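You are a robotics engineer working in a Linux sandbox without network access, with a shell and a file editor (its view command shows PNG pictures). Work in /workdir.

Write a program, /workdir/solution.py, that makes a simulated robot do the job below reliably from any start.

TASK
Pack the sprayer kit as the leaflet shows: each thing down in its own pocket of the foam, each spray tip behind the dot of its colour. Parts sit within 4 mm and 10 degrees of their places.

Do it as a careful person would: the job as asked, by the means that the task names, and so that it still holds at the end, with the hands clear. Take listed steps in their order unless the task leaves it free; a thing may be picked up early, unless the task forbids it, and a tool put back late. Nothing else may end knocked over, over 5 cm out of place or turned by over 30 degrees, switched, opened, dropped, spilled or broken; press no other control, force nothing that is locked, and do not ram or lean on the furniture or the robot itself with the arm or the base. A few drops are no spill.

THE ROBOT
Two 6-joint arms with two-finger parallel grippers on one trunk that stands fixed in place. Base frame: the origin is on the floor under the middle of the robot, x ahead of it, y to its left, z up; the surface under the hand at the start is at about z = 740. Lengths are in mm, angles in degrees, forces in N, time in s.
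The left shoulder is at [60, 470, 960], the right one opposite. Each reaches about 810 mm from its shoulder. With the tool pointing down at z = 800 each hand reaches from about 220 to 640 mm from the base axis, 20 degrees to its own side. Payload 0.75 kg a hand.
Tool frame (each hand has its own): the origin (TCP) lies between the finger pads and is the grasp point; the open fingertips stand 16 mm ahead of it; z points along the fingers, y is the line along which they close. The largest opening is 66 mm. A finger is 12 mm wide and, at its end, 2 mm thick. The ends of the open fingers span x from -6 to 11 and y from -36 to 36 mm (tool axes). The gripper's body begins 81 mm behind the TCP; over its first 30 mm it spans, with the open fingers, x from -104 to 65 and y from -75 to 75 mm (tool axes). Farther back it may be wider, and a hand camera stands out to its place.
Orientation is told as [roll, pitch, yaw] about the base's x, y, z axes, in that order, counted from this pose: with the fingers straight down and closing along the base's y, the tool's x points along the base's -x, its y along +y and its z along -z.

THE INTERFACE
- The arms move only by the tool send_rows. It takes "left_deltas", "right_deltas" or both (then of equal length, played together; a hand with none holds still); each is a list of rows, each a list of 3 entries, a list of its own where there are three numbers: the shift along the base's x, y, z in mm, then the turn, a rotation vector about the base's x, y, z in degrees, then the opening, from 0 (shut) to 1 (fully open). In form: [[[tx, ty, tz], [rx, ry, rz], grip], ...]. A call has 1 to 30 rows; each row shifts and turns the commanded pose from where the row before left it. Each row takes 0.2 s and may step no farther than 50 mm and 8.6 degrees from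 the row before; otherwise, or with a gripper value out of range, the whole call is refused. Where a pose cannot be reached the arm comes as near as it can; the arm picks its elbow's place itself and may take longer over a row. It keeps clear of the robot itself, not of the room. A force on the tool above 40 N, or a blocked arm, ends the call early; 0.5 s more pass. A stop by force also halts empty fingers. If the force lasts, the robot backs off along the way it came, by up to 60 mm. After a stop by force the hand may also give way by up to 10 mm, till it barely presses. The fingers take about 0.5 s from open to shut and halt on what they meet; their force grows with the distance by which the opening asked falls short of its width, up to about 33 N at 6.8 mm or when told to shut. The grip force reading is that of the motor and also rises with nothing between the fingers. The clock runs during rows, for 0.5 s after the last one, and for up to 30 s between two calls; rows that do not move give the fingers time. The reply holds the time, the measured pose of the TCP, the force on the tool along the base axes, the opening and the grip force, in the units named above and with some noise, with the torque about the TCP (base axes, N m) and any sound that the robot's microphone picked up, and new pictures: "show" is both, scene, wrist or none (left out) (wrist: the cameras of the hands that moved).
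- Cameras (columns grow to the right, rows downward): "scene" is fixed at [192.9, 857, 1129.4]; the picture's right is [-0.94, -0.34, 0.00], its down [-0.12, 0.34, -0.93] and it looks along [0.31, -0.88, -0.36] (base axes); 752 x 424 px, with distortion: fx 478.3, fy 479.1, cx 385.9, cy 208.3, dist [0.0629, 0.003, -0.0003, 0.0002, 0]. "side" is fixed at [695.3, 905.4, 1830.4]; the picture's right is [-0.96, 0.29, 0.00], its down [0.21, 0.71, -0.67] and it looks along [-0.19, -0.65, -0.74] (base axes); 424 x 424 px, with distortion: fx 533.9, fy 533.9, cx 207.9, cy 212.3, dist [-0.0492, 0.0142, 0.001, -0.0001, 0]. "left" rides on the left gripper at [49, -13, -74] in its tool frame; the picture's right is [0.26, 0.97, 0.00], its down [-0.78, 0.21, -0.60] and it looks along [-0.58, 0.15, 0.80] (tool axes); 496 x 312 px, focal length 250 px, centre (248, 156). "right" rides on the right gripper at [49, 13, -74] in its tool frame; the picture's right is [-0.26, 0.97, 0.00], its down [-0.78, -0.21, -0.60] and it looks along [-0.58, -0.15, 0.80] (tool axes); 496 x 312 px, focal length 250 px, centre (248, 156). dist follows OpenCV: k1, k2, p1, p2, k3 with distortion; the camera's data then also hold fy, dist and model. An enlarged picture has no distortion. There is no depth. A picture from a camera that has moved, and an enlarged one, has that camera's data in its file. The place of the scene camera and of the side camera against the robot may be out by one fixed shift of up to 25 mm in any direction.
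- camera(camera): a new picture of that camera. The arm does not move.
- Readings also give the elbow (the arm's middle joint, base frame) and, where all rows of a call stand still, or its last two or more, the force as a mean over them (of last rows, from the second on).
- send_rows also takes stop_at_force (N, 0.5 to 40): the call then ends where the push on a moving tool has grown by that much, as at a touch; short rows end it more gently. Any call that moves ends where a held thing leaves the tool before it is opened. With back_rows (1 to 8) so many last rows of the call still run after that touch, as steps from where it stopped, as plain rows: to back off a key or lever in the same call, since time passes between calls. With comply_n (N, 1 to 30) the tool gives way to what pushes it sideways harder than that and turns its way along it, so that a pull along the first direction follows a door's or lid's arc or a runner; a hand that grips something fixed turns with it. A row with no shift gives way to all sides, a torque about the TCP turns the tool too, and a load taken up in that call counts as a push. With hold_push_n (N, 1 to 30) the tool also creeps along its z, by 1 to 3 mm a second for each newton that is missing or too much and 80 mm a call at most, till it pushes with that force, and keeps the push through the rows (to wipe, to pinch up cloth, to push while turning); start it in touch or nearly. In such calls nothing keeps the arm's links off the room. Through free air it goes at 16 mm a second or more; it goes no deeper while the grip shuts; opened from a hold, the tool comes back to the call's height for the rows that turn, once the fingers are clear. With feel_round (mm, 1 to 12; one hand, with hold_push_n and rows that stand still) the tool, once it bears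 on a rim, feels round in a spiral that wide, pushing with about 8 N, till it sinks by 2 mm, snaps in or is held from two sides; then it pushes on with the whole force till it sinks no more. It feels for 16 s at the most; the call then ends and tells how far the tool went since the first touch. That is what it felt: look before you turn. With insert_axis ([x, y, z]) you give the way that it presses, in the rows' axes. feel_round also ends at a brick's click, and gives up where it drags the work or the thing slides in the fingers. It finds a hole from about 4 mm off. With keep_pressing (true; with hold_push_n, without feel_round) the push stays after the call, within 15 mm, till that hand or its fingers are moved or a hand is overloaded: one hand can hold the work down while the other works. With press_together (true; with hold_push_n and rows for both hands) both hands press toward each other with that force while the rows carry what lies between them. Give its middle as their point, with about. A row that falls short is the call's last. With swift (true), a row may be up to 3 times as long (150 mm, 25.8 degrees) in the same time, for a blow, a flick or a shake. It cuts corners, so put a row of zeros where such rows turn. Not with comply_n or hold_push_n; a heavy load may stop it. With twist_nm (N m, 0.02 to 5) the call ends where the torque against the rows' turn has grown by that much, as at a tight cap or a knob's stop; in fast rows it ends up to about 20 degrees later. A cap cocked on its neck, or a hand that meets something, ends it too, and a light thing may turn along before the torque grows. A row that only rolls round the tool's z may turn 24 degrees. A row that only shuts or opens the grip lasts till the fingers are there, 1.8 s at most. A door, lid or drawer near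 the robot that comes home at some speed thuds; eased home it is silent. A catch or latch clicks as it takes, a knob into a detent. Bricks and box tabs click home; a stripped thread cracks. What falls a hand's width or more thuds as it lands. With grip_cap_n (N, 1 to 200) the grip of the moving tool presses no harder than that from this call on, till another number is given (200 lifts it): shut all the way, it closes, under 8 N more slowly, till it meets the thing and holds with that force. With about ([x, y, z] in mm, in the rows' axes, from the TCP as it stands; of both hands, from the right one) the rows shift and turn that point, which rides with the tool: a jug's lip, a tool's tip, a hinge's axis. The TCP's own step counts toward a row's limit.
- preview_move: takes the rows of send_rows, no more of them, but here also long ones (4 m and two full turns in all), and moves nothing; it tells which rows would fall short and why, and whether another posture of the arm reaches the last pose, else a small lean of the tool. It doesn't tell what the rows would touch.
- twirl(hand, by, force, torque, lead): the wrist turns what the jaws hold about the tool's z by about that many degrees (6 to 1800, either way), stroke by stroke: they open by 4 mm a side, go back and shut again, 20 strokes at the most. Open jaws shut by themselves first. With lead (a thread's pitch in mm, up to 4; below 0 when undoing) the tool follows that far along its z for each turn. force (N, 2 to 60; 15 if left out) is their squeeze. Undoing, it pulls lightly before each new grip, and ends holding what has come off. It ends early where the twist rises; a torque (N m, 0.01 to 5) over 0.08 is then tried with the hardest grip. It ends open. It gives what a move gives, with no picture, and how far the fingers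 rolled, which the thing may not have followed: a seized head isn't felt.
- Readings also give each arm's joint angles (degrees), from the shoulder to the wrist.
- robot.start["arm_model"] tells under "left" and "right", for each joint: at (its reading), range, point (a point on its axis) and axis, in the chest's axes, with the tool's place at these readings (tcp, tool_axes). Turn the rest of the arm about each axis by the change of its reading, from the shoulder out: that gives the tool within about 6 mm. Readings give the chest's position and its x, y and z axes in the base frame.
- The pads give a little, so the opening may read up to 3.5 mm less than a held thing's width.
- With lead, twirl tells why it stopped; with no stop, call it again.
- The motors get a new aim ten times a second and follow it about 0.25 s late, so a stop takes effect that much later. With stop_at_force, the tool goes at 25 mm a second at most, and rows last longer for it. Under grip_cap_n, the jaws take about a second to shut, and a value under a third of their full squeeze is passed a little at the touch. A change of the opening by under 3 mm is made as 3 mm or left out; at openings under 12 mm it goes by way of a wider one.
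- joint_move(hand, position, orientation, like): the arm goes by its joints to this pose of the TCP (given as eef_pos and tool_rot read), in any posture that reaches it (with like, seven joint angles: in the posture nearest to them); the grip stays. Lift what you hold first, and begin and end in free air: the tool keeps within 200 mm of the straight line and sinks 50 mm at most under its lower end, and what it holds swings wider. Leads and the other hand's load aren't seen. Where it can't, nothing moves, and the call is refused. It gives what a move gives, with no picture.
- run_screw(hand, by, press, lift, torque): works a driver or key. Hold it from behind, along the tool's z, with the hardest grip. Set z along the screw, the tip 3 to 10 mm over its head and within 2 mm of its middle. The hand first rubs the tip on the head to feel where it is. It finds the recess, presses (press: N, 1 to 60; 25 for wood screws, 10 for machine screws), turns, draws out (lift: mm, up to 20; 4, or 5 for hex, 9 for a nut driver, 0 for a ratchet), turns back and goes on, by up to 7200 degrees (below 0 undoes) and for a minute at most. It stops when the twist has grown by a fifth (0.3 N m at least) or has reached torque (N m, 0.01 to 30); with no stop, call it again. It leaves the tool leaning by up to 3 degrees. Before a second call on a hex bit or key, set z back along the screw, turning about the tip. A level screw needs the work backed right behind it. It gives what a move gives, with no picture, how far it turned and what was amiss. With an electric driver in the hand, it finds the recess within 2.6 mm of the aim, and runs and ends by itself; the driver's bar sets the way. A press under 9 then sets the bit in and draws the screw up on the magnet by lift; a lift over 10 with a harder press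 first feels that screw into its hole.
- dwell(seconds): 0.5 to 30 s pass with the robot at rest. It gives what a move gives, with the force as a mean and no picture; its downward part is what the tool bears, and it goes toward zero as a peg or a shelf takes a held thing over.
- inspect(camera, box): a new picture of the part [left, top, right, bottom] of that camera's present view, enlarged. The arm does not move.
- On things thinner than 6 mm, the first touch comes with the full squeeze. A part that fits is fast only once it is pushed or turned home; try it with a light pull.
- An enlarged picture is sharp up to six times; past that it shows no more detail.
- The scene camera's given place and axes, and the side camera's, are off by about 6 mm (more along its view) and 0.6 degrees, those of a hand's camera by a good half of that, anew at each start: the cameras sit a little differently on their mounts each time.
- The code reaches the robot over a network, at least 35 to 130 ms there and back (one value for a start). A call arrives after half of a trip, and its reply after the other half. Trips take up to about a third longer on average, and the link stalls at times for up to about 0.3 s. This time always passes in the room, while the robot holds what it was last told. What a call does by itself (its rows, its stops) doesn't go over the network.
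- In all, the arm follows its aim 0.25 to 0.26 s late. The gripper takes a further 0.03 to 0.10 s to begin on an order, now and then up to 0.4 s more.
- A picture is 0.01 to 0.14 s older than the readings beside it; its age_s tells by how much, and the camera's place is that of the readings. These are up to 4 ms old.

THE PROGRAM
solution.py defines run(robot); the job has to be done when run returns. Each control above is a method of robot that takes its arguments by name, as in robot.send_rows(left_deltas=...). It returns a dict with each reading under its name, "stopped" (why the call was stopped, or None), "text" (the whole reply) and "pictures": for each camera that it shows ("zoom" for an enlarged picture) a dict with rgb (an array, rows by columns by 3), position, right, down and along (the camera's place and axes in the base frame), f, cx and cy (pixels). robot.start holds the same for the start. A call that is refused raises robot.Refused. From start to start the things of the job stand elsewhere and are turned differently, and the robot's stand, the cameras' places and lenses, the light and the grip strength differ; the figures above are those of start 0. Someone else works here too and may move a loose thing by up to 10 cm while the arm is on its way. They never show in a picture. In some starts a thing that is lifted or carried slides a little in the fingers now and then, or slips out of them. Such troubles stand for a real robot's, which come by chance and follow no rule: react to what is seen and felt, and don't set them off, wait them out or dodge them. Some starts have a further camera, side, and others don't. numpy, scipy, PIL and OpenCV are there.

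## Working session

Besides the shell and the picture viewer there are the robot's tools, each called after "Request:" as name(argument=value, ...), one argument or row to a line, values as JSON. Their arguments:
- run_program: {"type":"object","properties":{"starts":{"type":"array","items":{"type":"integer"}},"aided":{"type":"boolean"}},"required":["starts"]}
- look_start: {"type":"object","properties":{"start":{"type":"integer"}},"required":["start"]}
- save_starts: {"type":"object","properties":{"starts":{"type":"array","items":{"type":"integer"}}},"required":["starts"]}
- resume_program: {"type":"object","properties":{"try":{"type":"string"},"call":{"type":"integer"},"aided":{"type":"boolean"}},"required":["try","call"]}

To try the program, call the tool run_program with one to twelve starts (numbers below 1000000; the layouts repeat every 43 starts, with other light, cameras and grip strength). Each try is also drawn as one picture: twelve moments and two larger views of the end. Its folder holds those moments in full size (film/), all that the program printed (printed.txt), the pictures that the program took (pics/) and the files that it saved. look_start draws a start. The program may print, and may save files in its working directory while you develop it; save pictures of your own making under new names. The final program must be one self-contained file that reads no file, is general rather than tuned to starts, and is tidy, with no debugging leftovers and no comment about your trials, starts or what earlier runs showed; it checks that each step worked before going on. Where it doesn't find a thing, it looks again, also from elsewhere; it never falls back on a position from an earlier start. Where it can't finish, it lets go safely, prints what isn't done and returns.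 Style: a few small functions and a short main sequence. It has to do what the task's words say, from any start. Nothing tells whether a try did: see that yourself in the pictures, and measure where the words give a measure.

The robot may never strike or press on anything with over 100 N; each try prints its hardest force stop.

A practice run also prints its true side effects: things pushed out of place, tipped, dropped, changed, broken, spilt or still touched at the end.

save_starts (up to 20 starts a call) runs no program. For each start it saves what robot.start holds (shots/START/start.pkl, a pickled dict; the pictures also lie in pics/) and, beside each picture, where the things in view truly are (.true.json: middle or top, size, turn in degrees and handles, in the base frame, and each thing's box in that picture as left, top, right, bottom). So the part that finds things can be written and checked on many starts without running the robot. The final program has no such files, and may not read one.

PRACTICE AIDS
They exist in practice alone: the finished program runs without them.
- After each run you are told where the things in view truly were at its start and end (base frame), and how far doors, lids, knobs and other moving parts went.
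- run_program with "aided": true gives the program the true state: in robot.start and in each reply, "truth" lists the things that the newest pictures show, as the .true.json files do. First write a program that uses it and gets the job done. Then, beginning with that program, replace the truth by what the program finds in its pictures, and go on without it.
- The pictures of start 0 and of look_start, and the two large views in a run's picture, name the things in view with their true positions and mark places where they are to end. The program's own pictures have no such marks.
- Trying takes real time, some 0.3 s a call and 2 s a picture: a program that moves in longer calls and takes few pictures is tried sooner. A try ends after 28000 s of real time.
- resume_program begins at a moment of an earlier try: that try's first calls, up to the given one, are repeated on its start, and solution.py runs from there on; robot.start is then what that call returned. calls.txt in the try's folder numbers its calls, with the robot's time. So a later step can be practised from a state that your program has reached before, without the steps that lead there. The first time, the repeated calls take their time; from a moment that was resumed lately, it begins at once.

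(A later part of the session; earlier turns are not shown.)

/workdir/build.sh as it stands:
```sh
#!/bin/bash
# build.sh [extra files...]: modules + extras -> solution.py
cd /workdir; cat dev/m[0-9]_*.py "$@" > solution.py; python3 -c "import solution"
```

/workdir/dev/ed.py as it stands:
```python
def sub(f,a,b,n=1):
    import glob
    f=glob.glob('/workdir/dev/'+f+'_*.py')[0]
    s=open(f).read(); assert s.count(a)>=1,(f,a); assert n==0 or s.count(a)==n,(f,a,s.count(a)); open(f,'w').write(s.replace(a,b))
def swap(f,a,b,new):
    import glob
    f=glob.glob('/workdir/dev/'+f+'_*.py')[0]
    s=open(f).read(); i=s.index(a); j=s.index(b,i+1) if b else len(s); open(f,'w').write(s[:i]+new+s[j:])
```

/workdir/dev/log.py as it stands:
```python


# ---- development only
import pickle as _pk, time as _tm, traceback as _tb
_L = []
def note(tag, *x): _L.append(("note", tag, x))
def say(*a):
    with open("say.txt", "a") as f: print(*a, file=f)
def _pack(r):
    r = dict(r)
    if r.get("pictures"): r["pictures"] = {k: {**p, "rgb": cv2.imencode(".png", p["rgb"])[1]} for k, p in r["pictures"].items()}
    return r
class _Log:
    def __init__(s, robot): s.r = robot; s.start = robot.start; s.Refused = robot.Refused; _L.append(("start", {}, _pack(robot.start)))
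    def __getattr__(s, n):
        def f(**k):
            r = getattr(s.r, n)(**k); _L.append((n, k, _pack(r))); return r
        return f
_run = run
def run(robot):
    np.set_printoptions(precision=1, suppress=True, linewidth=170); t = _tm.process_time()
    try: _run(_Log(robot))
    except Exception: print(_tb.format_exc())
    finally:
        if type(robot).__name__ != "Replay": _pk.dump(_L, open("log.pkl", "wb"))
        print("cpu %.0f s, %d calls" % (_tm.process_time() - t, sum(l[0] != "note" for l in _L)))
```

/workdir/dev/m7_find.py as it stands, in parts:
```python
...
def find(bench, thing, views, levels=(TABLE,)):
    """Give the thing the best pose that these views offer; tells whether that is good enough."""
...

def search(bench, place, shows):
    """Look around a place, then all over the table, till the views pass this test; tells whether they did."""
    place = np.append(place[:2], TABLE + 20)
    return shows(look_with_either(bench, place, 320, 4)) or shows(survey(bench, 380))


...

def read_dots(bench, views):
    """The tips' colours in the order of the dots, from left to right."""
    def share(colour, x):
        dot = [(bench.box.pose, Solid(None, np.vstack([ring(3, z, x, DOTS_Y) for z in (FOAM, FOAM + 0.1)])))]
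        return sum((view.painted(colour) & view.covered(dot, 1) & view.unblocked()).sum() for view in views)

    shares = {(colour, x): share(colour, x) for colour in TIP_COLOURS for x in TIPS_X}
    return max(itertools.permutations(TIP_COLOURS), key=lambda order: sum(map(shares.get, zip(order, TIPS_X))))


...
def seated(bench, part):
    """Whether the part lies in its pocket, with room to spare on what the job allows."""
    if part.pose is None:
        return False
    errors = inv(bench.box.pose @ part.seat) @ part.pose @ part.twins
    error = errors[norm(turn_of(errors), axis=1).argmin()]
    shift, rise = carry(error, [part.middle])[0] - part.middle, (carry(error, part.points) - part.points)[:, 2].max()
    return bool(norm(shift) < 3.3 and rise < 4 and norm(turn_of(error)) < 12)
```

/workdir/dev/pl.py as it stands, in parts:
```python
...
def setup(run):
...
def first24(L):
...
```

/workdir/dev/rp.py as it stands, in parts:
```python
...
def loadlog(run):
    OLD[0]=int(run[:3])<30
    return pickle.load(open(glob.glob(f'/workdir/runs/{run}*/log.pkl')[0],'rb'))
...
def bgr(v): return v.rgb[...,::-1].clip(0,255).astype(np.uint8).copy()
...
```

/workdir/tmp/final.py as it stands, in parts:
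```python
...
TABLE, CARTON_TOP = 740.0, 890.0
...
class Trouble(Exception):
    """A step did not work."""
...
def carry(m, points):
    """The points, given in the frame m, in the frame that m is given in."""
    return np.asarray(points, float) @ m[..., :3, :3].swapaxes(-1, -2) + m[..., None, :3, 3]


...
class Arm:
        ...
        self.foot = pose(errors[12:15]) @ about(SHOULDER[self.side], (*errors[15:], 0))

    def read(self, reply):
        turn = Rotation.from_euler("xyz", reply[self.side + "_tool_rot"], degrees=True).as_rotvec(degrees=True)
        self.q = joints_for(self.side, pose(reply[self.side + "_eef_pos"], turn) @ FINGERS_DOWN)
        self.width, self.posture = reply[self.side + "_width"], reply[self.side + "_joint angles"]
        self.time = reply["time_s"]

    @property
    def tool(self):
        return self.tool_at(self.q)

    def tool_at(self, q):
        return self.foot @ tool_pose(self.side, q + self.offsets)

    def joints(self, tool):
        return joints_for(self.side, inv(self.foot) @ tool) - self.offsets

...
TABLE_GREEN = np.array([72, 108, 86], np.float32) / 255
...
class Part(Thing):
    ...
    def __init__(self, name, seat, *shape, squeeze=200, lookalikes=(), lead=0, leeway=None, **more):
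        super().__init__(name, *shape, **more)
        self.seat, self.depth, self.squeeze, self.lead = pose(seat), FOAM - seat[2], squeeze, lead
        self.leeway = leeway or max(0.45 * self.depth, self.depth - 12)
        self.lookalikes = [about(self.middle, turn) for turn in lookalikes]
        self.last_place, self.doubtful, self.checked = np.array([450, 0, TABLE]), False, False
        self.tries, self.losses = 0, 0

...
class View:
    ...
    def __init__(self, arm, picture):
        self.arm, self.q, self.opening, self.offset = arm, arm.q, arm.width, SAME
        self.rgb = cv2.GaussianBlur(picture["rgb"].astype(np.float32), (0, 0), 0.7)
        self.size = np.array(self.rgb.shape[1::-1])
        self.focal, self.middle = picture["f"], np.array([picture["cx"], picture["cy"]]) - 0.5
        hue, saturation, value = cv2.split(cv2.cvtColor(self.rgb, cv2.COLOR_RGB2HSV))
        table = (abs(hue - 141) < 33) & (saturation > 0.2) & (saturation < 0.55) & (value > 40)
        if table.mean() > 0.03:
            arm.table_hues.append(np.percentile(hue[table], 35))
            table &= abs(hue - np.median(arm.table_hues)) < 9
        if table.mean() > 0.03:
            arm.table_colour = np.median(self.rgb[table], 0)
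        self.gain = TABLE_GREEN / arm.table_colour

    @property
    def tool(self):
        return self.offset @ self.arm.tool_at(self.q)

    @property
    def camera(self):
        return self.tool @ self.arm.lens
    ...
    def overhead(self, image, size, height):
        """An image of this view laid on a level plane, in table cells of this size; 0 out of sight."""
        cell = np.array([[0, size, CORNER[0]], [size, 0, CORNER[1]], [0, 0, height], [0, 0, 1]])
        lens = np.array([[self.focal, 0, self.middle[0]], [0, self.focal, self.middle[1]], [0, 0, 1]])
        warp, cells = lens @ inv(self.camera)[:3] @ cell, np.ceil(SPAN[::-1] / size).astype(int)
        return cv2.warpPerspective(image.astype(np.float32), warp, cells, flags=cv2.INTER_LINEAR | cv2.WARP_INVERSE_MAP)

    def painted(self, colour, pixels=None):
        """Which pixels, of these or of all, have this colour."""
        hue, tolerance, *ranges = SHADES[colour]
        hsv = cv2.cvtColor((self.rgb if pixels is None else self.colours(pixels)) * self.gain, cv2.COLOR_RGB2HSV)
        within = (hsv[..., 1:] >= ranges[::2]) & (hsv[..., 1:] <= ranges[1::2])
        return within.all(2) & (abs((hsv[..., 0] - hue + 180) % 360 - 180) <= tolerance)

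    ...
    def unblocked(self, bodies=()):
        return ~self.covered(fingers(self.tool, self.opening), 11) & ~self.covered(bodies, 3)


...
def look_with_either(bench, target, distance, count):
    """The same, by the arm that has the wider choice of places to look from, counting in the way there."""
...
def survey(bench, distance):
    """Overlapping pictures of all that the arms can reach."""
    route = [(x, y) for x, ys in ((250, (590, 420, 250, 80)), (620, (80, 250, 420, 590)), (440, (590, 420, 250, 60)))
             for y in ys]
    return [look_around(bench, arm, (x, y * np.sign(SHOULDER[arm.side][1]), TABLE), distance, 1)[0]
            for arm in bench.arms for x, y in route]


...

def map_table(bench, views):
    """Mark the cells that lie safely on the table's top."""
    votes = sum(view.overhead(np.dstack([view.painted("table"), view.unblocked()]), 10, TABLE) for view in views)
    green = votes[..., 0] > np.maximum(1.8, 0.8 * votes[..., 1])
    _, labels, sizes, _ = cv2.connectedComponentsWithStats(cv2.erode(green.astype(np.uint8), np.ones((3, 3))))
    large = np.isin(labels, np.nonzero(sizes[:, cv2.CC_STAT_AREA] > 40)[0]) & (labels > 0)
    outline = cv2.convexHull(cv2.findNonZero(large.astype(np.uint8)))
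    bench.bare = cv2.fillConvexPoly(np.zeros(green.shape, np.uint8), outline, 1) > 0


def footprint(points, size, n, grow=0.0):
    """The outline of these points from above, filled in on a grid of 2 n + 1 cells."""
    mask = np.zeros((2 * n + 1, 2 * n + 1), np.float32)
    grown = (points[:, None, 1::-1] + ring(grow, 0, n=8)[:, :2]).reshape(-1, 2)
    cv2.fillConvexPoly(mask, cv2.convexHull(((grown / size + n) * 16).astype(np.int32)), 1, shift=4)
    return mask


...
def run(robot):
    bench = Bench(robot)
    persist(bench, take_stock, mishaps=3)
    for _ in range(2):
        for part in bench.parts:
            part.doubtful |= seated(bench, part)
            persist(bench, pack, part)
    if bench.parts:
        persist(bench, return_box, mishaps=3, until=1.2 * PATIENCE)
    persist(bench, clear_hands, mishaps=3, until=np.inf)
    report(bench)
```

```bash
cd /workdir; grep -v "^   \|^  [a-z]" runs/041_start28/say.txt | head -60; cat tmp/p6.py
```

```text
24 rms 0.73 box [597.8 -34.9] -90.50812645466479
sprayer left cost 1031 total inf lean 48  
bottle left cost 0 total 42 lean 0 ('stop', array([318. ,  66.1, 740. ]), 0) aside
TROUBLE the bottle does not lie as expected 
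TROUBLE the bottle is not to be seen 
TROUBLE the bottle is not to be seen 
sprayer left cost 1031 total inf lean 48  
drag [-20.   34.6   0. ] left cost 0 [-177.5 -105.    64.5]
sprayer left cost 13 total 13 lean 38  
TROUBLE the bottle is not to be seen 
TROUBLE the bottle is not to be seen 
TROUBLE the bottle is not to be seen 
TROUBLE the bottle is not to be seen 
TROUBLE the bottle is not to be seen 
TROUBLE the bottle is not to be seen 
TROUBLE the bottle is not to be seen 
TROUBLE the bottle is not to be seen 
bottle left cost 0 total 44 lean 5 ('stop', array([350. ,  32.1, 740. ]), 0) 
TROUBLE the bottle does not lie as expected 
TROUBLE the bottle is not to be seen 
TROUBLE the bottle is not to be seen 
TROUBLE the bottle does not lie as expected 
TROUBLE the bottle is not to be seen 
TROUBLE the bottle is not to be seen 
TROUBLE the bottle is not to be seen 
TROUBLE the bottle is not to be seen 
cable hank left cost 0 total 45 lean 0 ('stop', array([334.,  16., 740.]), 0) 
TROUBLE the cable hank does not lie as expected 
TROUBLE the cable hank is not to be seen 
TROUBLE the cable hank does not lie as expected 
TROUBLE the cable hank is not to be seen 
TROUBLE the cable hank is not to be seen 
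TROUBLE the cable hank is not to be seen 
TROUBLE the cable hank is not to be seen 
TROUBLE the cable hank is not to be seen 
battery right cost 31 total 31 lean 20  
TROUBLE the battery does not go into its pocket 
TROUBLE the battery does not go into its pocket 
battery right cost 10 total 10 lean 25  
brush left cost 6 total 6 lean 10  
adaptor right cost 4 total 4 lean 25  
cup right cost 7 total 7 lean 40  
funnel right cost 6 total 6 lean 40  
grey tip right cost 3 total 3 lean 30  
green tip right cost 3 total 3 lean 25  
red tip right cost 3 total 3 lean 25  
filter right cost 3 total 3 lean 25  
filter right cost 3 total 3 lean 25  
TROUBLE the bottle is not to be seen 
TROUBLE the bottle is not to be seen 
TROUBLE the bottle is not to be seen 
TROUBLE the bottle is not to be seen 
TROUBLE the bottle is not to be seen 
TROUBLE the bottle is not to be seen 
TROUBLE the bottle is not to be seen 
TROUBLE the bottle is not to be seen 
TROUBLE the bottle is not to be seen 
TROUBLE the bottle is not to be seen 
TROUBLE the bottle is not to be seen 
TROUBLE the bottle is not to be seen 
exec(open('/workdir/dev/pl.py').read())
for r in sys.argv[1:]: print(r,plan(remap(r)),flush=True)
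```

View /workdir/runs/041_start28/film.png

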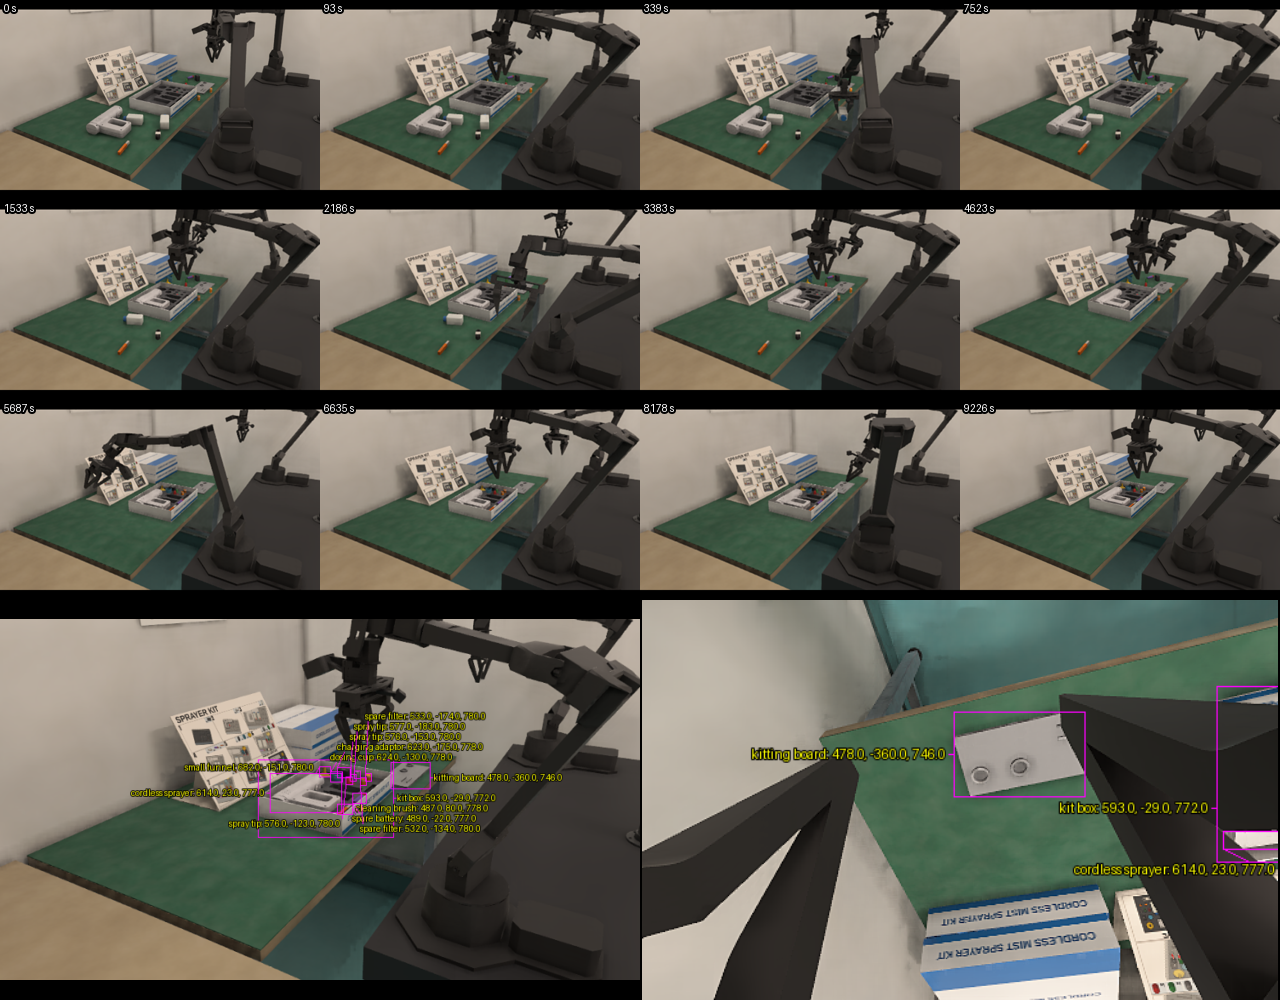

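```bash
cd /workdir; cat > tmp/t1.py <<'E'
exec(open('/workdir/dev/pl.py').read())
run=sys.argv[1]
L=loadlog(run); b2,V=first24(L); b=setup(run)
print([np.round(a.table_hues).tolist() for a in b2.arms])
votes = sum(view.overhead(np.dstack([view.painted("table"), view.unblocked()]), 10, TABLE) for view in V)
share=votes[...,0]/(votes[...,1]+1e-3)
im=np.dstack([b.bare*90,share.clip(0,1)*255,votes[...,1].clip(0,10)*20]).astype(np.uint8)
im=cv2.resize(im,None,fx=6,fy=6,interpolation=cv2.INTER_NEAREST)
ims=[]
for v in V[:4]+V[12:16]:
    x=bgr(v); m=v.painted('table'); y=x.copy(); y[m]=(255,0,255); ims.append(cv2.resize(np.vstack([x,y]),(255,320)))
g=np.vstack([np.hstack(ims[:4]),np.hstack(ims[4:])])
cv2.imwrite('tmp/m.png',np.vstack([im,g]))
print(np.nonzero(b.bare.any(1))[0][[0,-1]]*10)
E
python tmp/t1.py 041_start28; grep -n "def first24" -A12 dev/*.py | head -20
```

```text
[[164.0, 131.0, 165.0, 164.0, 127.0, 126.0, 126.0, 126.0, 129.0, 129.0, 129.0, 129.0], [163.0, 132.0, 164.0, 166.0, 130.0, 129.0, 129.0, 129.0, 130.0, 130.0, 130.0, 131.0]]
[200 890]
dev/pl.py:41:def first24(L):
dev/pl.py-42-    b=Bench(Replay(L)); arms={a.side:a for a in b.arms}; V=[]
dev/pl.py-43-    for l in L:
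dev/pl.py-44-        if l[0]=='note' and l[1]=='cal':
dev/pl.py-45-            for a,o in zip(b.arms,l[2][0]): a.offsets,a.lens,a.foot=o
dev/pl.py-46-            b.box.pose=l[2][1]; break
dev/pl.py-47-    for i,(n,k,r) in enumerate(L[1:],1):
dev/pl.py-48-        if n=='note': continue
dev/pl.py-49-        if n=='camera':
dev/pl.py-50-            p=unpack(r)['pictures']; V.append(View(arms[k['camera']],p[k['camera']]))
dev/pl.py-51-            if len(V)==24: break
dev/pl.py-52-        elif 'left_width' in r or 'right_width' in r:
dev/pl.py-53-            for a in b.arms:
```

View /workdir/tmp/m.png

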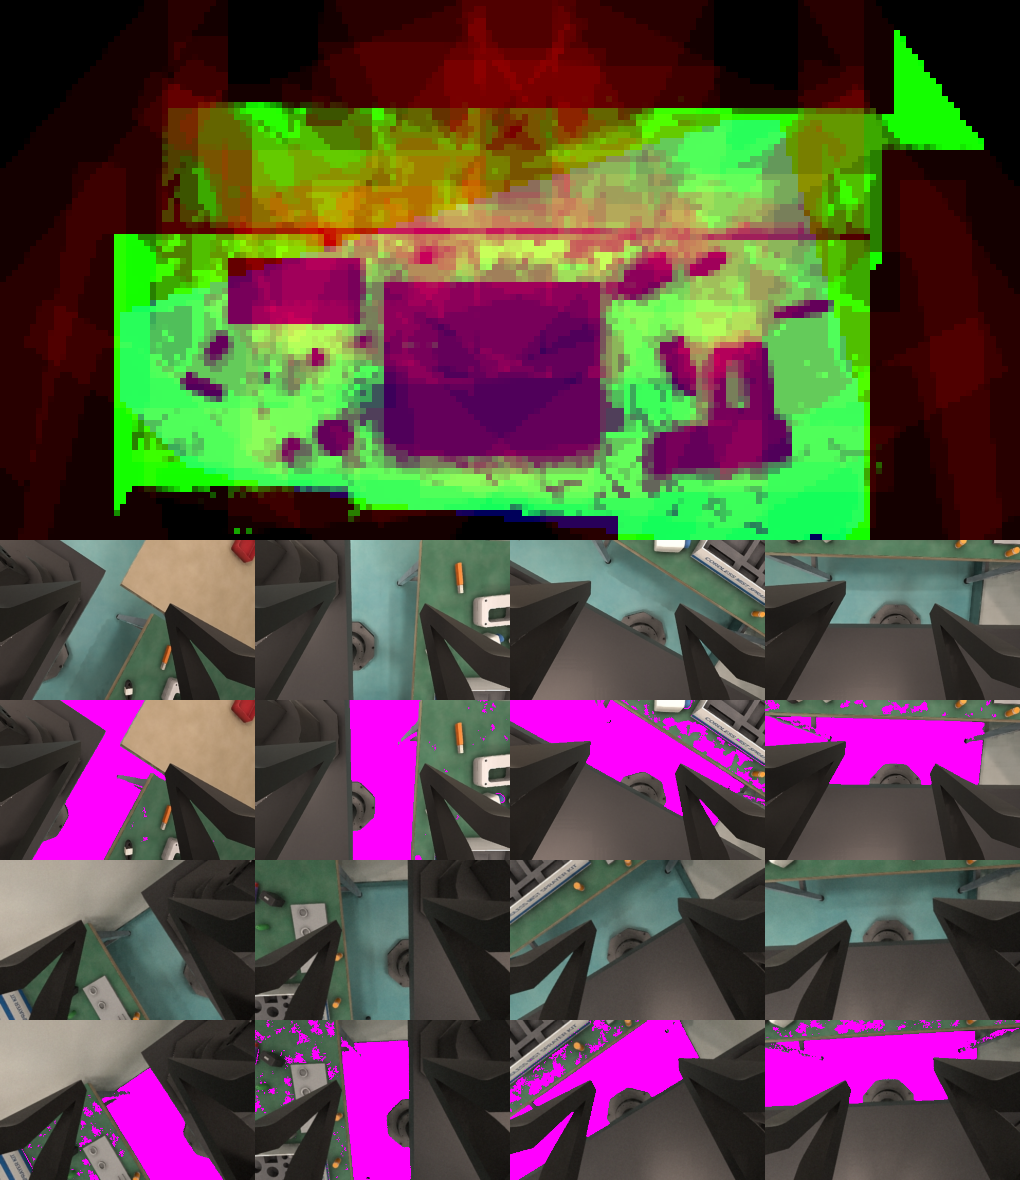

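```bash
cd /workdir; mkdir -p old/v041; cp dev/m*.py old/v041/; python - <<'E'
exec(open('dev/ed.py').read())
swap('m4',"        hue, saturation, value = cv2.split(","    @property\n    def tool(self):",'''        hue, saturation, value = cv2.split(cv2.cvtColor(self.rgb, cv2.COLOR_RGB2HSV))
        greenish = (abs(hue - 141) < 33) & (saturation > 0.2) & (saturation < 0.55) & (value > 40)
        self.hues = np.where(greenish, hue, np.inf)
        if greenish.mean() > 0.03:
            arm.table_hues.append(np.percentile(hue[greenish], 35))

    @functools.cached_property
    def gain(self):
        """The white balance. It goes by the green that most of this camera's pictures show, which is the table's."""
        table = abs(self.hues - np.median(self.arm.table_hues or 141)) < 9
        if table.mean() > 0.03:
            self.arm.table_colour = np.median(self.rgb[table], 0)
        return TABLE_GREEN / self.arm.table_colour

''')
swap('m6',"def map_table(bench, views):","def footprint(",'''def map_table(bench, views):
    """Mark the cells that lie safely on the table's top. A green patch wholly before the box may be the floor."""
    votes = sum(view.overhead(np.dstack([view.painted("table"), view.unblocked()]), 10, TABLE) for view in views)
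    green = votes[..., 0] > np.maximum(1.8, 0.8 * votes[..., 1])
    _, labels, sizes, middles = cv2.connectedComponentsWithStats(cv2.erode(green.astype(np.uint8), np.ones((3, 3))))
    beside_box = 10 * middles[:, 1] > carry(bench.box.pose, bench.box.points)[:, 0].min()
    large = np.isin(labels, np.nonzero((sizes[:, cv2.CC_STAT_AREA] > 40) & beside_box)[0]) & (labels > 0)
    outline = cv2.convexHull(cv2.findNonZero(large.astype(np.uint8)))
    bench.bare = cv2.fillConvexPoly(np.zeros(green.shape, np.uint8), outline, 1) > 0


''')
E
cat > tmp/t2.py <<'E'
exec(open('/workdir/dev/pl.py').read())
ims=[]
for run in sys.argv[1:]:
    L=loadlog(run); b2,V=first24(L); b=setup(run); old=b.bare.copy(); del L
    map_table(b,V)
    fr=lambda m:[int(m[:,j].argmax()*10) for j in (45,85,125)]
    lo=min(carry(t.pose,t.points)[:,0].min() for t in b.parts+[b.board,b.box] if t.pose is not None)
    print(run[:3]+run[9:],'old',fr(old),'new',fr(b.bare),'things %.0f'%lo,'area %d>%d'%(old.sum(),b.bare.sum()),[int(np.median(a.table_hues)) for a in b2.arms],[int((abs(np.array(a.table_hues)-np.median(a.table_hues))>9).sum()) for a in b2.arms],flush=True)
    votes = sum(view.overhead(np.dstack([view.painted("table"), view.unblocked()]), 10, TABLE) for view in V)
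    im=np.dstack([b.bare*200,(votes[...,0]/(votes[...,1]+1e-3)).clip(0,1)*255,0*old]).astype(np.uint8); ims.append(im)
while len(ims)%7: ims.append(0*ims[0])
cv2.imwrite('tmp/m.png',np.vstack([np.hstack(ims[i:i+7]) for i in range(0,len(ims),7)]))
E
time python tmp/t2.py $(cd runs; ls -d 041_* 040_* 039_* 038_* 037_* 036_*); cat runs/03[5-9]*/say.txt runs/040*/say.txt | grep -c "not to be seen"; grep -c "not to be seen" runs/03[5-9]*/say.txt runs/040*/say.txt | grep -v ":0"
```

```text
03620 old [300, 300, 300] new [300, 300, 300] things 289 area 6483>6206 [158, 158] [0, 0]
03621 old [350, 350, 350] new [350, 350, 350] things 341 area 6049>6015 [141, 147] [0, 0]
03622 old [290, 290, 290] new [300, 290, 290] things 295 area 6392>6333 [138, 144] [0, 0]
03623 old [240, 240, 250] new [240, 240, 250] things 244 area 6651>6238 [149, 142] [0, 0]
03624 old [250, 250, 250] new [250, 250, 250] things 275 area 6947>6641 [140, 143] [0, 0]
03625 old [250, 250, 250] new [250, 250, 250] things 245 area 6428>6428 [154, 159] [0, 0]
037215 old [350, 350, 350] new [350, 350, 350] things 346 area 5844>5844 [145, 144] [0, 0]
037216 old [200, 190, 190] new [200, 190, 190] things 202 area 7332>6782 [139, 138] [0, 0]
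037217 old [250, 240, 240] new [250, 240, 240] things 252 area 7116>6358 [140, 133] [0, 0]
037218 old [250, 250, 250] new [250, 250, 250] things 236 area 7272>6806 [142, 139] [0, 0]
037219 old [290, 290, 300] new [300, 300, 300] things 285 area 6764>6274 [143, 148] [0, 0]
037220 old [240, 240, 240] new [240, 240, 240] things 229 area 6520>6470 [133, 123] [0, 0]
037221 old [300, 290, 290] new [300, 300, 300] things 286 area 6695>6573 [155, 149] [0, 0]
037222 old [290, 260, 240] new [300, 300, 300] things 309 area 6919>6402 [145, 147] [0, 0]
037223 old [190, 200, 200] new [200, 200, 200] things 185 area 7435>7034 [158, 159] [0, 0]
037224 old [240, 240, 240] new [240, 240, 240] things 246 area 6807>6305 [130, 138] [0, 0]
038216 old [200, 190, 190] new [200, 190, 190] things 203 area 7362>6835 [139, 138] [0, 0]
038224 old [240, 240, 240] new [240, 240, 240] things 247 area 6731>6267 [130, 138] [0, 0]
038225 old [240, 240, 240] new [240, 240, 240] things 233 area 6684>6681 [160, 150] [0, 0]
038226 old [290, 290, 300] new [290, 290, 300] things 304 area 6318>6271 [157, 155] [0, 0]
038227 old [240, 240, 240] new [240, 240, 240] things 247 area 7053>6685 [148, 151] [0, 0]
038228 old [350, 340, 340] new [350, 350, 350] things 358 area 6020>5784 [143, 140] [0, 0]
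038229 old [250, 250, 250] new [250, 250, 250] things 235 area 7021>6667 [153, 158] [0, 0]
038230 old [320, 270, 210] new [350, 350, 350] things 349 area 7226>6079 [137, 138] [0, 0]
038231 old [310, 280, 370] new [400, 400, 400] things 389 area 6552>5585 [142, 138] [0, 1]
038232 old [240, 240, 240] new [240, 240, 240] things 246 area 6494>6474 [138, 140] [0, 0]
038233 old [240, 250, 260] new [240, 250, 260] things 259 area 7048>7005 [141, 143] [0, 0]
038234 old [300, 300, 290] new [310, 300, 290] things 308 area 6440>6338 [147, 146] [0, 0]
039230 old [350, 350, 350] new [350, 350, 350] things 350 area 6057>6057 [137, 138] [0, 0]
039231 old [400, 400, 400] new [400, 400, 400] things 389 area 5562>5562 [142, 138] [0, 1]
039273 old [350, 350, 350] new [350, 350, 350] things 350 area 6087>6087 [138, 144] [0, 0]
039274 old [400, 400, 400] new [400, 400, 400] things 389 area 6019>6019 [159, 155] [0, 0]
040269 old [290, 290, 300] new [290, 290, 300] things 304 area 5834>5834 [145, 145] [0, 0]
040273 old [350, 350, 350] new [350, 350, 350] things 349 area 6066>6066 [138, 144] [0, 0]
040274 old [400, 390, 390] new [400, 390, 390] things 389 area 6079>6079 [159, 155] [0, 0]
040279 old [350, 350, 350] new [350, 350, 350] things 342 area 5717>5717 [153, 144] [0, 0]
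040316 old [350, 350, 350] new [350, 350, 350] things 349 area 6179>6179 [146, 148] [0, 0]
040317 old [400, 400, 400] new [400, 400, 400] things 389 area 5584>5584 [144, 142] [0, 0]
04126 old [200, 200, 200] new [200, 200, 200] things 224 area 6638>6638 [151, 151] [0, 0]
04127 old [350, 350, 350] new [350, 350, 350] things 344 area 5912>5912 [151, 142] [0, 0]
04128 old [440, 310, 200] new [400, 400, 410] things 390 area 6063>5667 [128, 130] [3, 3]
04129 old [300, 300, 300] new [300, 300, 300] things 294 area 6358>6358 [152, 147] [0, 0]
04130 old [310, 300, 300] new [310, 300, 300] things 292 area 6557>6557 [146, 149] [0, 0]
49
runs/035_start93/say.txt:1
runs/035_start96/say.txt:1
runs/035_start97/say.txt:1
runs/037_start217/say.txt:8
runs/038_start230/say.txt:1
runs/038_start231/say.txt:23
runs/039_start273/say.txt:14
real	1m15.746s
user	1m12.078s
sys	0m3.914s
```

View /workdir/tmp/m.png

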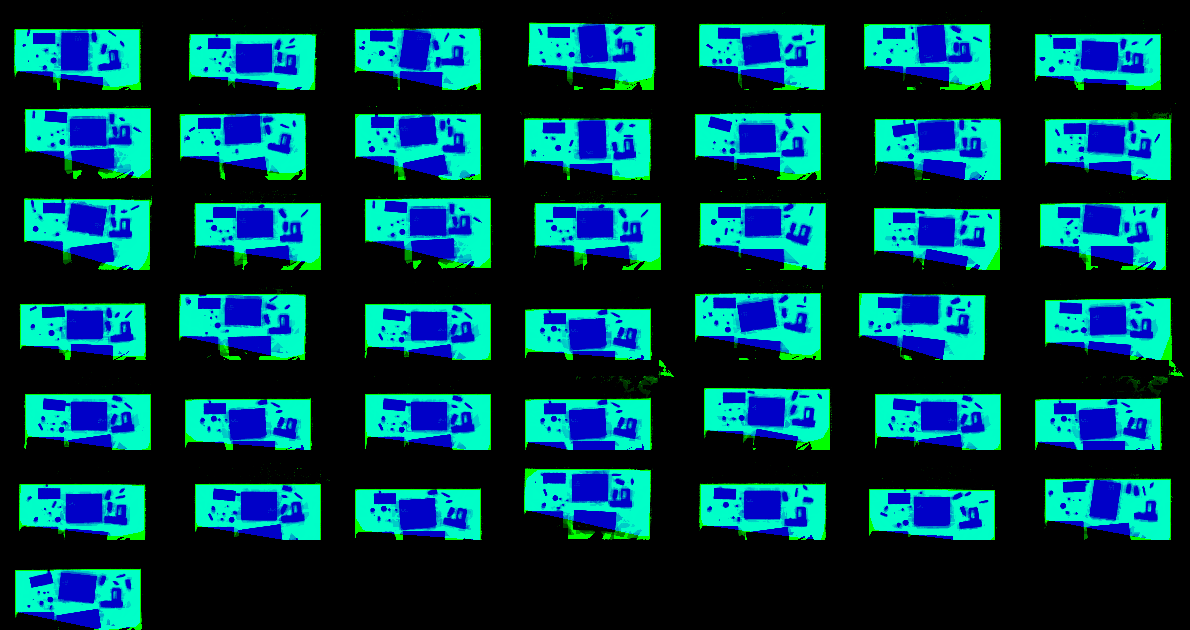

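```bash
cd /workdir; python - <<'E'
exec(open('dev/ed.py').read())
swap('m7',"def search(bench, place, shows):","def read_dots(",'''def search(bench, place, shows, closer=0):
    """Look around a place, then all over the table, till the views pass this test; tells whether they did."""
    place = np.append(place[:2], TABLE + 20)
    return shows(look_with_either(bench, place, 320 - closer, 4)) or shows(survey(bench, 380 - closer))


def locate(bench, part):
    """Look for a lost part, on the table and in the box, from closer by after each search in vain."""
    part.doubtful, levels = True, (TABLE, TABLE + 32, TABLE + 58)
    if not search(bench, part.last_place, lambda views: find(bench, part, views, levels), 30 * part.vain_searches):
        part.mirages.clear()
        part.vain_searches += 1
        raise Trouble(f"the {part.name} is not to be seen")


''')
sub('m3',"self.tries, self.losses = 0, 0","self.tries, self.losses, self.vain_searches = 0, 0, 0")
sub('m9',"""    if part.pose is None:
        locate(bench, part)
""","""    if part.vain_searches > 2:
        return False
    if part.pose is None:
        locate(bench, part)
""")
sub('m9',"            part.doubtful |= seated(bench, part)\n","            part.doubtful, part.vain_searches = part.doubtful or seated(bench, part), 0\n")
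E
./build.sh dev/log.py; for r in 28 30; do awk '/^battery/{f=1} /^brush/{f=0} f' runs/041_start$r/say.txt | cut -c1-210 | grep -v "^  box" | head -42; echo; done
```

```text
battery right cost 31 total 31 lean 20  
  close q 1.00 n 58 [ 0.2  0.1  0.1 -0.1  0.  -0.3  0.3]
  close q 1.00 n 104 [ 0.3  0.   0.2 -0.6  0.1  0.1  0.3]
  grip 16.5/18.0 q 1.00 n 64 [ 0.4  0.3  0.1 -0.  -0.1  0.1  0.5] [-0.3  0.2  1.6]
  held q 1.00 n 64 | q 1.00 n 64 [ 0.1 -0.  -0.   0.2 -0.7  0.2 -0.1] True
  held q 0.88 n 56 | q 0.92 n 59 [ 0.3  0.1 -1.1 -0.   0.3  0.1 -0. ] True
  held q 0.98 n 63 | q 0.98 n 63 [ 0.3  0.2 -1.2 -0.1  0.5  0.2  0.1] True
     (0.7 0.6 -11.2)(0.5 0.6 -9.7)(1.3 1.4 -5.2)(1.6 1.2 -3.0)(0.6 0.0 -2.6)(0.5 -0.2 -2.5)(0.5 -0.3 -2.5) [ 0.4 -0.4 -2.4] [ 0.2 -0.2 -0.1]
  held q 0.97 n 62 | q 0.95 n 61 [ 0.3  0.2 -1.2 -0.1  0.6  0.2  0.1] True
     (-1.3 -0.3 -18.9)(-1.5 -0.4 -18.6)(-0.4 0.7 -14.7)(-0.4 0.5 -13.8)(-0.6 0.3 -13.6)(-0.6 0.5 -11.7)(-1.2 0.3 -9.8)(-1.1 -0.4 -8.7)(-0.6 -0.2 -7.1)(-0.3 -0.3 -5.8)(-0.8 -0.4 -4.2)(-0.3 -0.1 -2.5)(-0.3 -0.1 -
  held q 0.95 n 61 | q 0.98 n 62 [ 0.4  0.2 -1.1 -0.1  0.2  0.1  0.1] True
     (-2.6 -0.6 -20.4)(-2.3 0.2 -18.8)(-1.1 1.5 -14.9)(-0.7 1.9 -13.3)(-0.2 1.0 -12.2)(0.5 1.3 -9.2)(0.9 0.8 -4.5)(0.9 0.9 -3.3)(-0.3 -0.5 -2.6)(-0.7 -1.0 -2.6)(-0.8 -1.0 -2.4) [-0.8 -1.  -2.3] [0.1 0.2 0.4]
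  tries 99
  held q 1.00 n 64 | q 1.00 n 64 [ 0.3 -0.  -0.2  0.2 -1.   0.1 -0.2] True
TROUBLE the battery does not go into its pocket 
  held q 0.94 n 59 | q 0.97 n 62 [ 0.5  0.2 -1.3 -0.4 -0.3 -0.1 -0.1] True
  held q 0.97 n 61 | q 0.95 n 61 [ 0.4  0.2 -1.1 -0.1  0.1  0.1  0.1] True
     (0.9 -0.7 -14.3)(1.1 -0.4 -9.8)(2.0 -0.0 -6.4)(2.4 0.2 -3.8)(1.7 -0.3 -2.4)(1.3 -0.8 -2.3)(0.8 -1.1 -2.4)(0.8 -1.2 -2.4) [ 0.7 -1.2 -2.4] [ 0.1 -0.8 -0.4]
  held q 0.95 n 60 | q 0.97 n 61 [ 0.5  0.1 -1.2 -0.1  0.   0.1  0.1] True
     (-2.3 -1.1 -23.0)(-2.2 -1.0 -22.0)(-1.8 -0.4 -18.8)(-0.2 0.4 -13.9)(-0.1 0.4 -13.8)(-0.7 -0.1 -13.9)(-0.8 -0.2 -12.6)(0.1 0.5 -9.2)(0.2 0.9 -8.4)(0.2 0.8 -8.4)(-0.2 0.1 -7.6)(-0.9 -0.6 -7.4)(-0.7 -1.3 -6.1
  held q 1.00 n 64 | q 1.00 n 63 [ 0.4  0.1 -1.  -0.   0.   0.1  0.1] True
     (0.8 0.2 -13.5)(0.8 0.7 -11.3)(1.1 1.2 -9.0)(0.7 0.7 -7.0)(-0.3 -0.1 -4.6)(-0.8 -0.6 -4.3)(-0.8 -0.3 -2.8)(-1.1 -0.5 -2.7)(-1.3 -0.5 -2.6)(-1.3 -0.4 -2.5) [-1.3 -0.4 -2.5] [-0.6  0.3 -0.2]
  tries 99
  held q 1.00 n 64 | q 0.98 n 63 [ 0.3 -0.  -0.2  0.1 -1.1  0.1 -0.2] True
TROUBLE the battery does not go into its pocket 
  held q 0.98 n 62 | q 0.97 n 62 [ 0.6  0.3 -1.6 -0.5  0.2 -0.1 -0.3] True
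     (0.3 -0.4 -15.2)(0.8 0.6 -10.9)(1.4 1.4 -7.5)(1.4 1.6 -4.9)(0.7 0.6 -2.9)(0.5 0.2 -2.9)(0.2 -0.1 -2.9)(-0.5 -1.0 -3.0) [-1.3 -2.4 -3.1] [-0.   0.2  0.6]
  rivals [293. 205.]
  check battery q 0.92 n 323 [ 1.5  2.   0.1 -0.1 -0.9 -0.2  0.2]
battery right cost 10 total 10 lean 25  
  close q 1.00 n 115 [-0.1  0.5 -1.5  0.  -0.  -0.1  0.2]
  close q 1.00 n 115 [ 0.  -0.4 -0.9 -0.2  0.1  0.   0.6]
  grip 16.5/18.0 q 0.99 n 67 [-1.   0.6  0.1  0.   0.1  0.1  1. ] [ 1.3  0.8 -0.4]
  held q 1.00 n 68 | q 1.00 n 67 [ 0.4  0.1 -1.1 -0.4  0.3 -0.1  0.5] True
  held q 1.00 n 68 | q 0.99 n 66 [ 0.4  0.2 -2.  -0.6  1.  -0.   0.2] True
  held q 0.97 n 66 | q 1.00 n 66 [ 0.5  0.  -1.6 -0.4  0.3  0.3  0.4] True
     (0.8 0.6 -12.9)(1.9 1.5 -6.8)(2.0 1.3 -4.7)(0.8 0.3 -3.1)(0.9 0.5 -1.5) [0.9 0.8 1.8] [ 0.7 -1.  -0.1]
  held q 0.99 n 67 | q 1.00 n 66 [ 0.5  0.  -1.7 -0.4  0.2  0.3  0.3] True
  tries 7 spare 5.0
  rivals [208. 146.]
  check battery q 0.99 n 230 [-1.2 -0.9 -0.1 -0.4  7.4 -0.1  0.2]

battery right cost 61 total 61 lean 10  
  close q 0.97 n 99 [-1.2 -1.4  0.1  0.1 -0.6 -1.4  0.7]
  close q 0.93 n 96 [ 0.1 -0.3  0.4  0.2 -1.2  0.1  1.1]
  grip 16.8/18.0 q 0.53 n 29 [ 0.3 -1.8  0.   0.  -0.1  1.2 -0.7] [ 3.3 -1.7 -1.7]
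  held q 0.69 n 47 | q 1.00 n 67 [-2.   0.1 -6.1 -0.2 10.5 -0.7  0.2] True
  held q 0.93 n 62 | q 0.92 n 60 [ 0.4  0.1 -1.4 -0.2  1.6  0.9  0.2] True
  held q 0.99 n 66 | q 1.00 n 65 [ 0.3  0.1 -1.2 -0.2  1.   0.9  0.2] True
     (1.4 -0.4 -13.9)(1.5 -0.2 -11.9)(1.7 0.3 -7.5)(1.8 0.3 -6.3)(2.0 1.0 -2.9)(1.7 0.6 -2.9)(1.5 0.5 -2.9)(1.2 0.3 -2.7) [ 1.   0.1 -2.7] [ 0.2 -0.3 -0.2]
  held q 1.00 n 67 | q 1.00 n 65 [ 0.4  0.1 -1.2 -0.1  1.1  1.1  0.2] True
     (0.7 0.2 -16.2)(0.5 0.6 -13.1)(0.1 -0.3 -12.8)(0.3 0.0 -9.6)(0.3 -0.2 -8.5)(0.4 0.1 -6.0)(-0.2 -0.4 -4.5)(-0.2 -0.1 -3.1)(-0.3 -0.1 -3.0)(-0.4 -0.3 -3.0)(-0.6 -0.6 -3.0) [-0.8 -0.8 -3. ] [-0.4  0.5 -0.1]
  held q 1.00 n 67 | q 1.00 n 66 [ 0.3  0.1 -1.2 -0.1  1.   1.3  0.2] True
     (-2.5 -1.9 -17.8)(-2.3 -1.5 -16.8)(-2.1 -1.4 -15.8)(-1.0 0.0 -12.5)(-1.2 0.1 -11.7)(-0.5 -0.3 -10.5)(0.6 0.3 -8.4)(0.7 0.2 -5.5)(0.6 0.1 -3.1)(0.5 -0.1 -3.0)(0.4 -0.1 -3.0)(0.4 -0.1 -3.0) [ 0.3 -0.2 -3. ] 
  tries 99
  held q 0.79 n 53 | q 0.97 n 65 [ 0.1 -0.2  0.4  0.2 -0.9  1.2  0.2] True
TROUBLE the battery does not go into its pocket 
  held q 0.93 n 62 | q 0.94 n 62 [ 0.3  0.3 -1.2 -0.3  1.5  0.2  0.1] True
  held q 1.00 n 67 | q 1.00 n 66 [ 0.2  0.2 -1.4 -0.3  1.6  0.3  0.2] True
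     (-0.7 -0.3 -15.1)(-0.7 -0.5 -13.7)(-1.0 -0.5 -10.5)(-0.6 -0.1 -9.5)(-0.2 0.0 -7.5)(0.4 0.7 -5.3)(0.9 1.4 -2.8)(0.8 1.1 -2.6)(0.8 1.1 -2.6)(0.7 1.1 -2.5) [ 0.6  1.  -2.5] [0.  0.2 0.4]
  held q 0.99 n 66 | q 0.97 n 64 [ 0.2  0.2 -1.5 -0.3  1.6  0.4  0.2] True
     (-1.8 -0.3 -18.2)(-2.4 -0.7 -16.9)(-2.2 -0.3 -15.8)(-1.0 0.7 -13.6)(-0.3 0.5 -12.3)(-0.0 0.5 -11.1)(-0.1 0.3 -8.4)(0.6 0.8 -5.6)(0.3 -0.5 -4.3)(0.5 -0.2 -2.8)(0.5 -0.3 -2.7)(0.5 -0.2 -2.6)(0.4 -0.3 -2.6) [
  held q 1.00 n 67 | q 1.00 n 66 [ 0.2  0.2 -1.6 -0.3  2.   0.6  0.2] True
     (-1.2 -0.8 -16.9)(-0.9 -0.3 -15.7)(-1.5 -0.9 -13.8)(-0.6 0.7 -10.6)(-0.3 0.2 -10.4)(0.1 -0.3 -8.5)(-0.2 -0.3 -6.4)(0.1 -0.4 -4.9)(0.2 -0.2 -2.9)(0.1 -0.2 -2.9)(0.1 -0.3 -2.8)(0.1 -0.3 -2.7) [-0.  -0.4 -2.8
  tries 99
  held q 0.99 n 66 | q 0.99 n 66 [ 0.  -0.  -0.2  0.1  0.2  0.4  0.1] True
TROUBLE the battery does not go into its pocket 
  held q 1.00 n 67 | q 1.00 n 66 [-0.1  0.1 -0.8 -0.2  1.5  0.5  0.3] True
     (-0.4 0.3 -13.5)(-3.3 -0.1 -13.6)(-2.8 0.0 -12.3)(-1.3 0.5 -10.2)(-1.5 0.4 -9.3)(-0.0 -0.1 -5.6)(1.3 -0.5 -3.5)(1.7 -0.3 -3.0)(1.5 -0.4 -2.1)(1.3 -0.4 -2.0)(1.1 -0.5 -1.9)(0.1 -0.6 -2.0) [ 0.  -0.6 -2. ] [
  rivals [326. 227.]
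  check battery q 0.98 n 341 [ 0.9  1.3 -0.  -0.1 -3.   0.3  0.3]
battery right cost 10 total 10 lean 15  
  close q 1.00 n 116 [-0.  -0.5 -0.9  0.1  0.   0.   0.3]
  close q 0.97 n 114 [ 0.3  0.3  0.  -0.5  0.  -0.1  0.4]
  grip 16.5/18.0 q 0.97 n 67 [ 0.1  1.9 -0.   0.   0.1 -0.4  0.5] [ 0.8  2.  -0.8]
  held q 0.91 n 63 | q 0.97 n 67 [ 0.9  0.2 -1.  -0.2  0.  -0.3  0.3] True
  held q 1.00 n 69 | q 1.00 n 69 [ 0.7  0.  -0.1 -0.1 -0.3  0.3  0.5] True
  held q 1.00 n 69 | q 1.00 n 69 [ 0.7  0.1 -0.5 -0.1 -0.2 -0.   0.5] True
     (0.2 1.2 -15.1)(-0.1 0.8 -13.0)(-0.1 1.0 -10.7)(-0.1 0.8 -8.9)(0.3 1.6 -4.8)(0.6 2.0 -2.5) [1.1 1.  0.1] [ 0.2  0.2 -0.1]
  held q 1.00 n 69 | q 1.00 n 69 [ 0.8  0.1 -0.5 -0.1 -0.4  0.   0.5] True
  tries 7 spare 5.0
  rivals [138.  96.]
  check battery q 0.99 n 147 [ 1.2 -0.9  0.4 -0.2  0.3 -0.5 -0.4]
```

```bash
cd /workdir; mkdir -p old/v042; cp dev/m*.py old/v042/; ./final.sh; wc -l solution.py; grep -n "DEV\|say(\|note(\|DBG\|pickle\|open(" solution.py; python -c "import solution"
```

```text
once: ['run']
never read: set()
1747 lines; blank runs: [] sections [3, 3, 3, 3, 3, 3, 3, 3, 3, 3, 3, 3]
1746 solution.py
```

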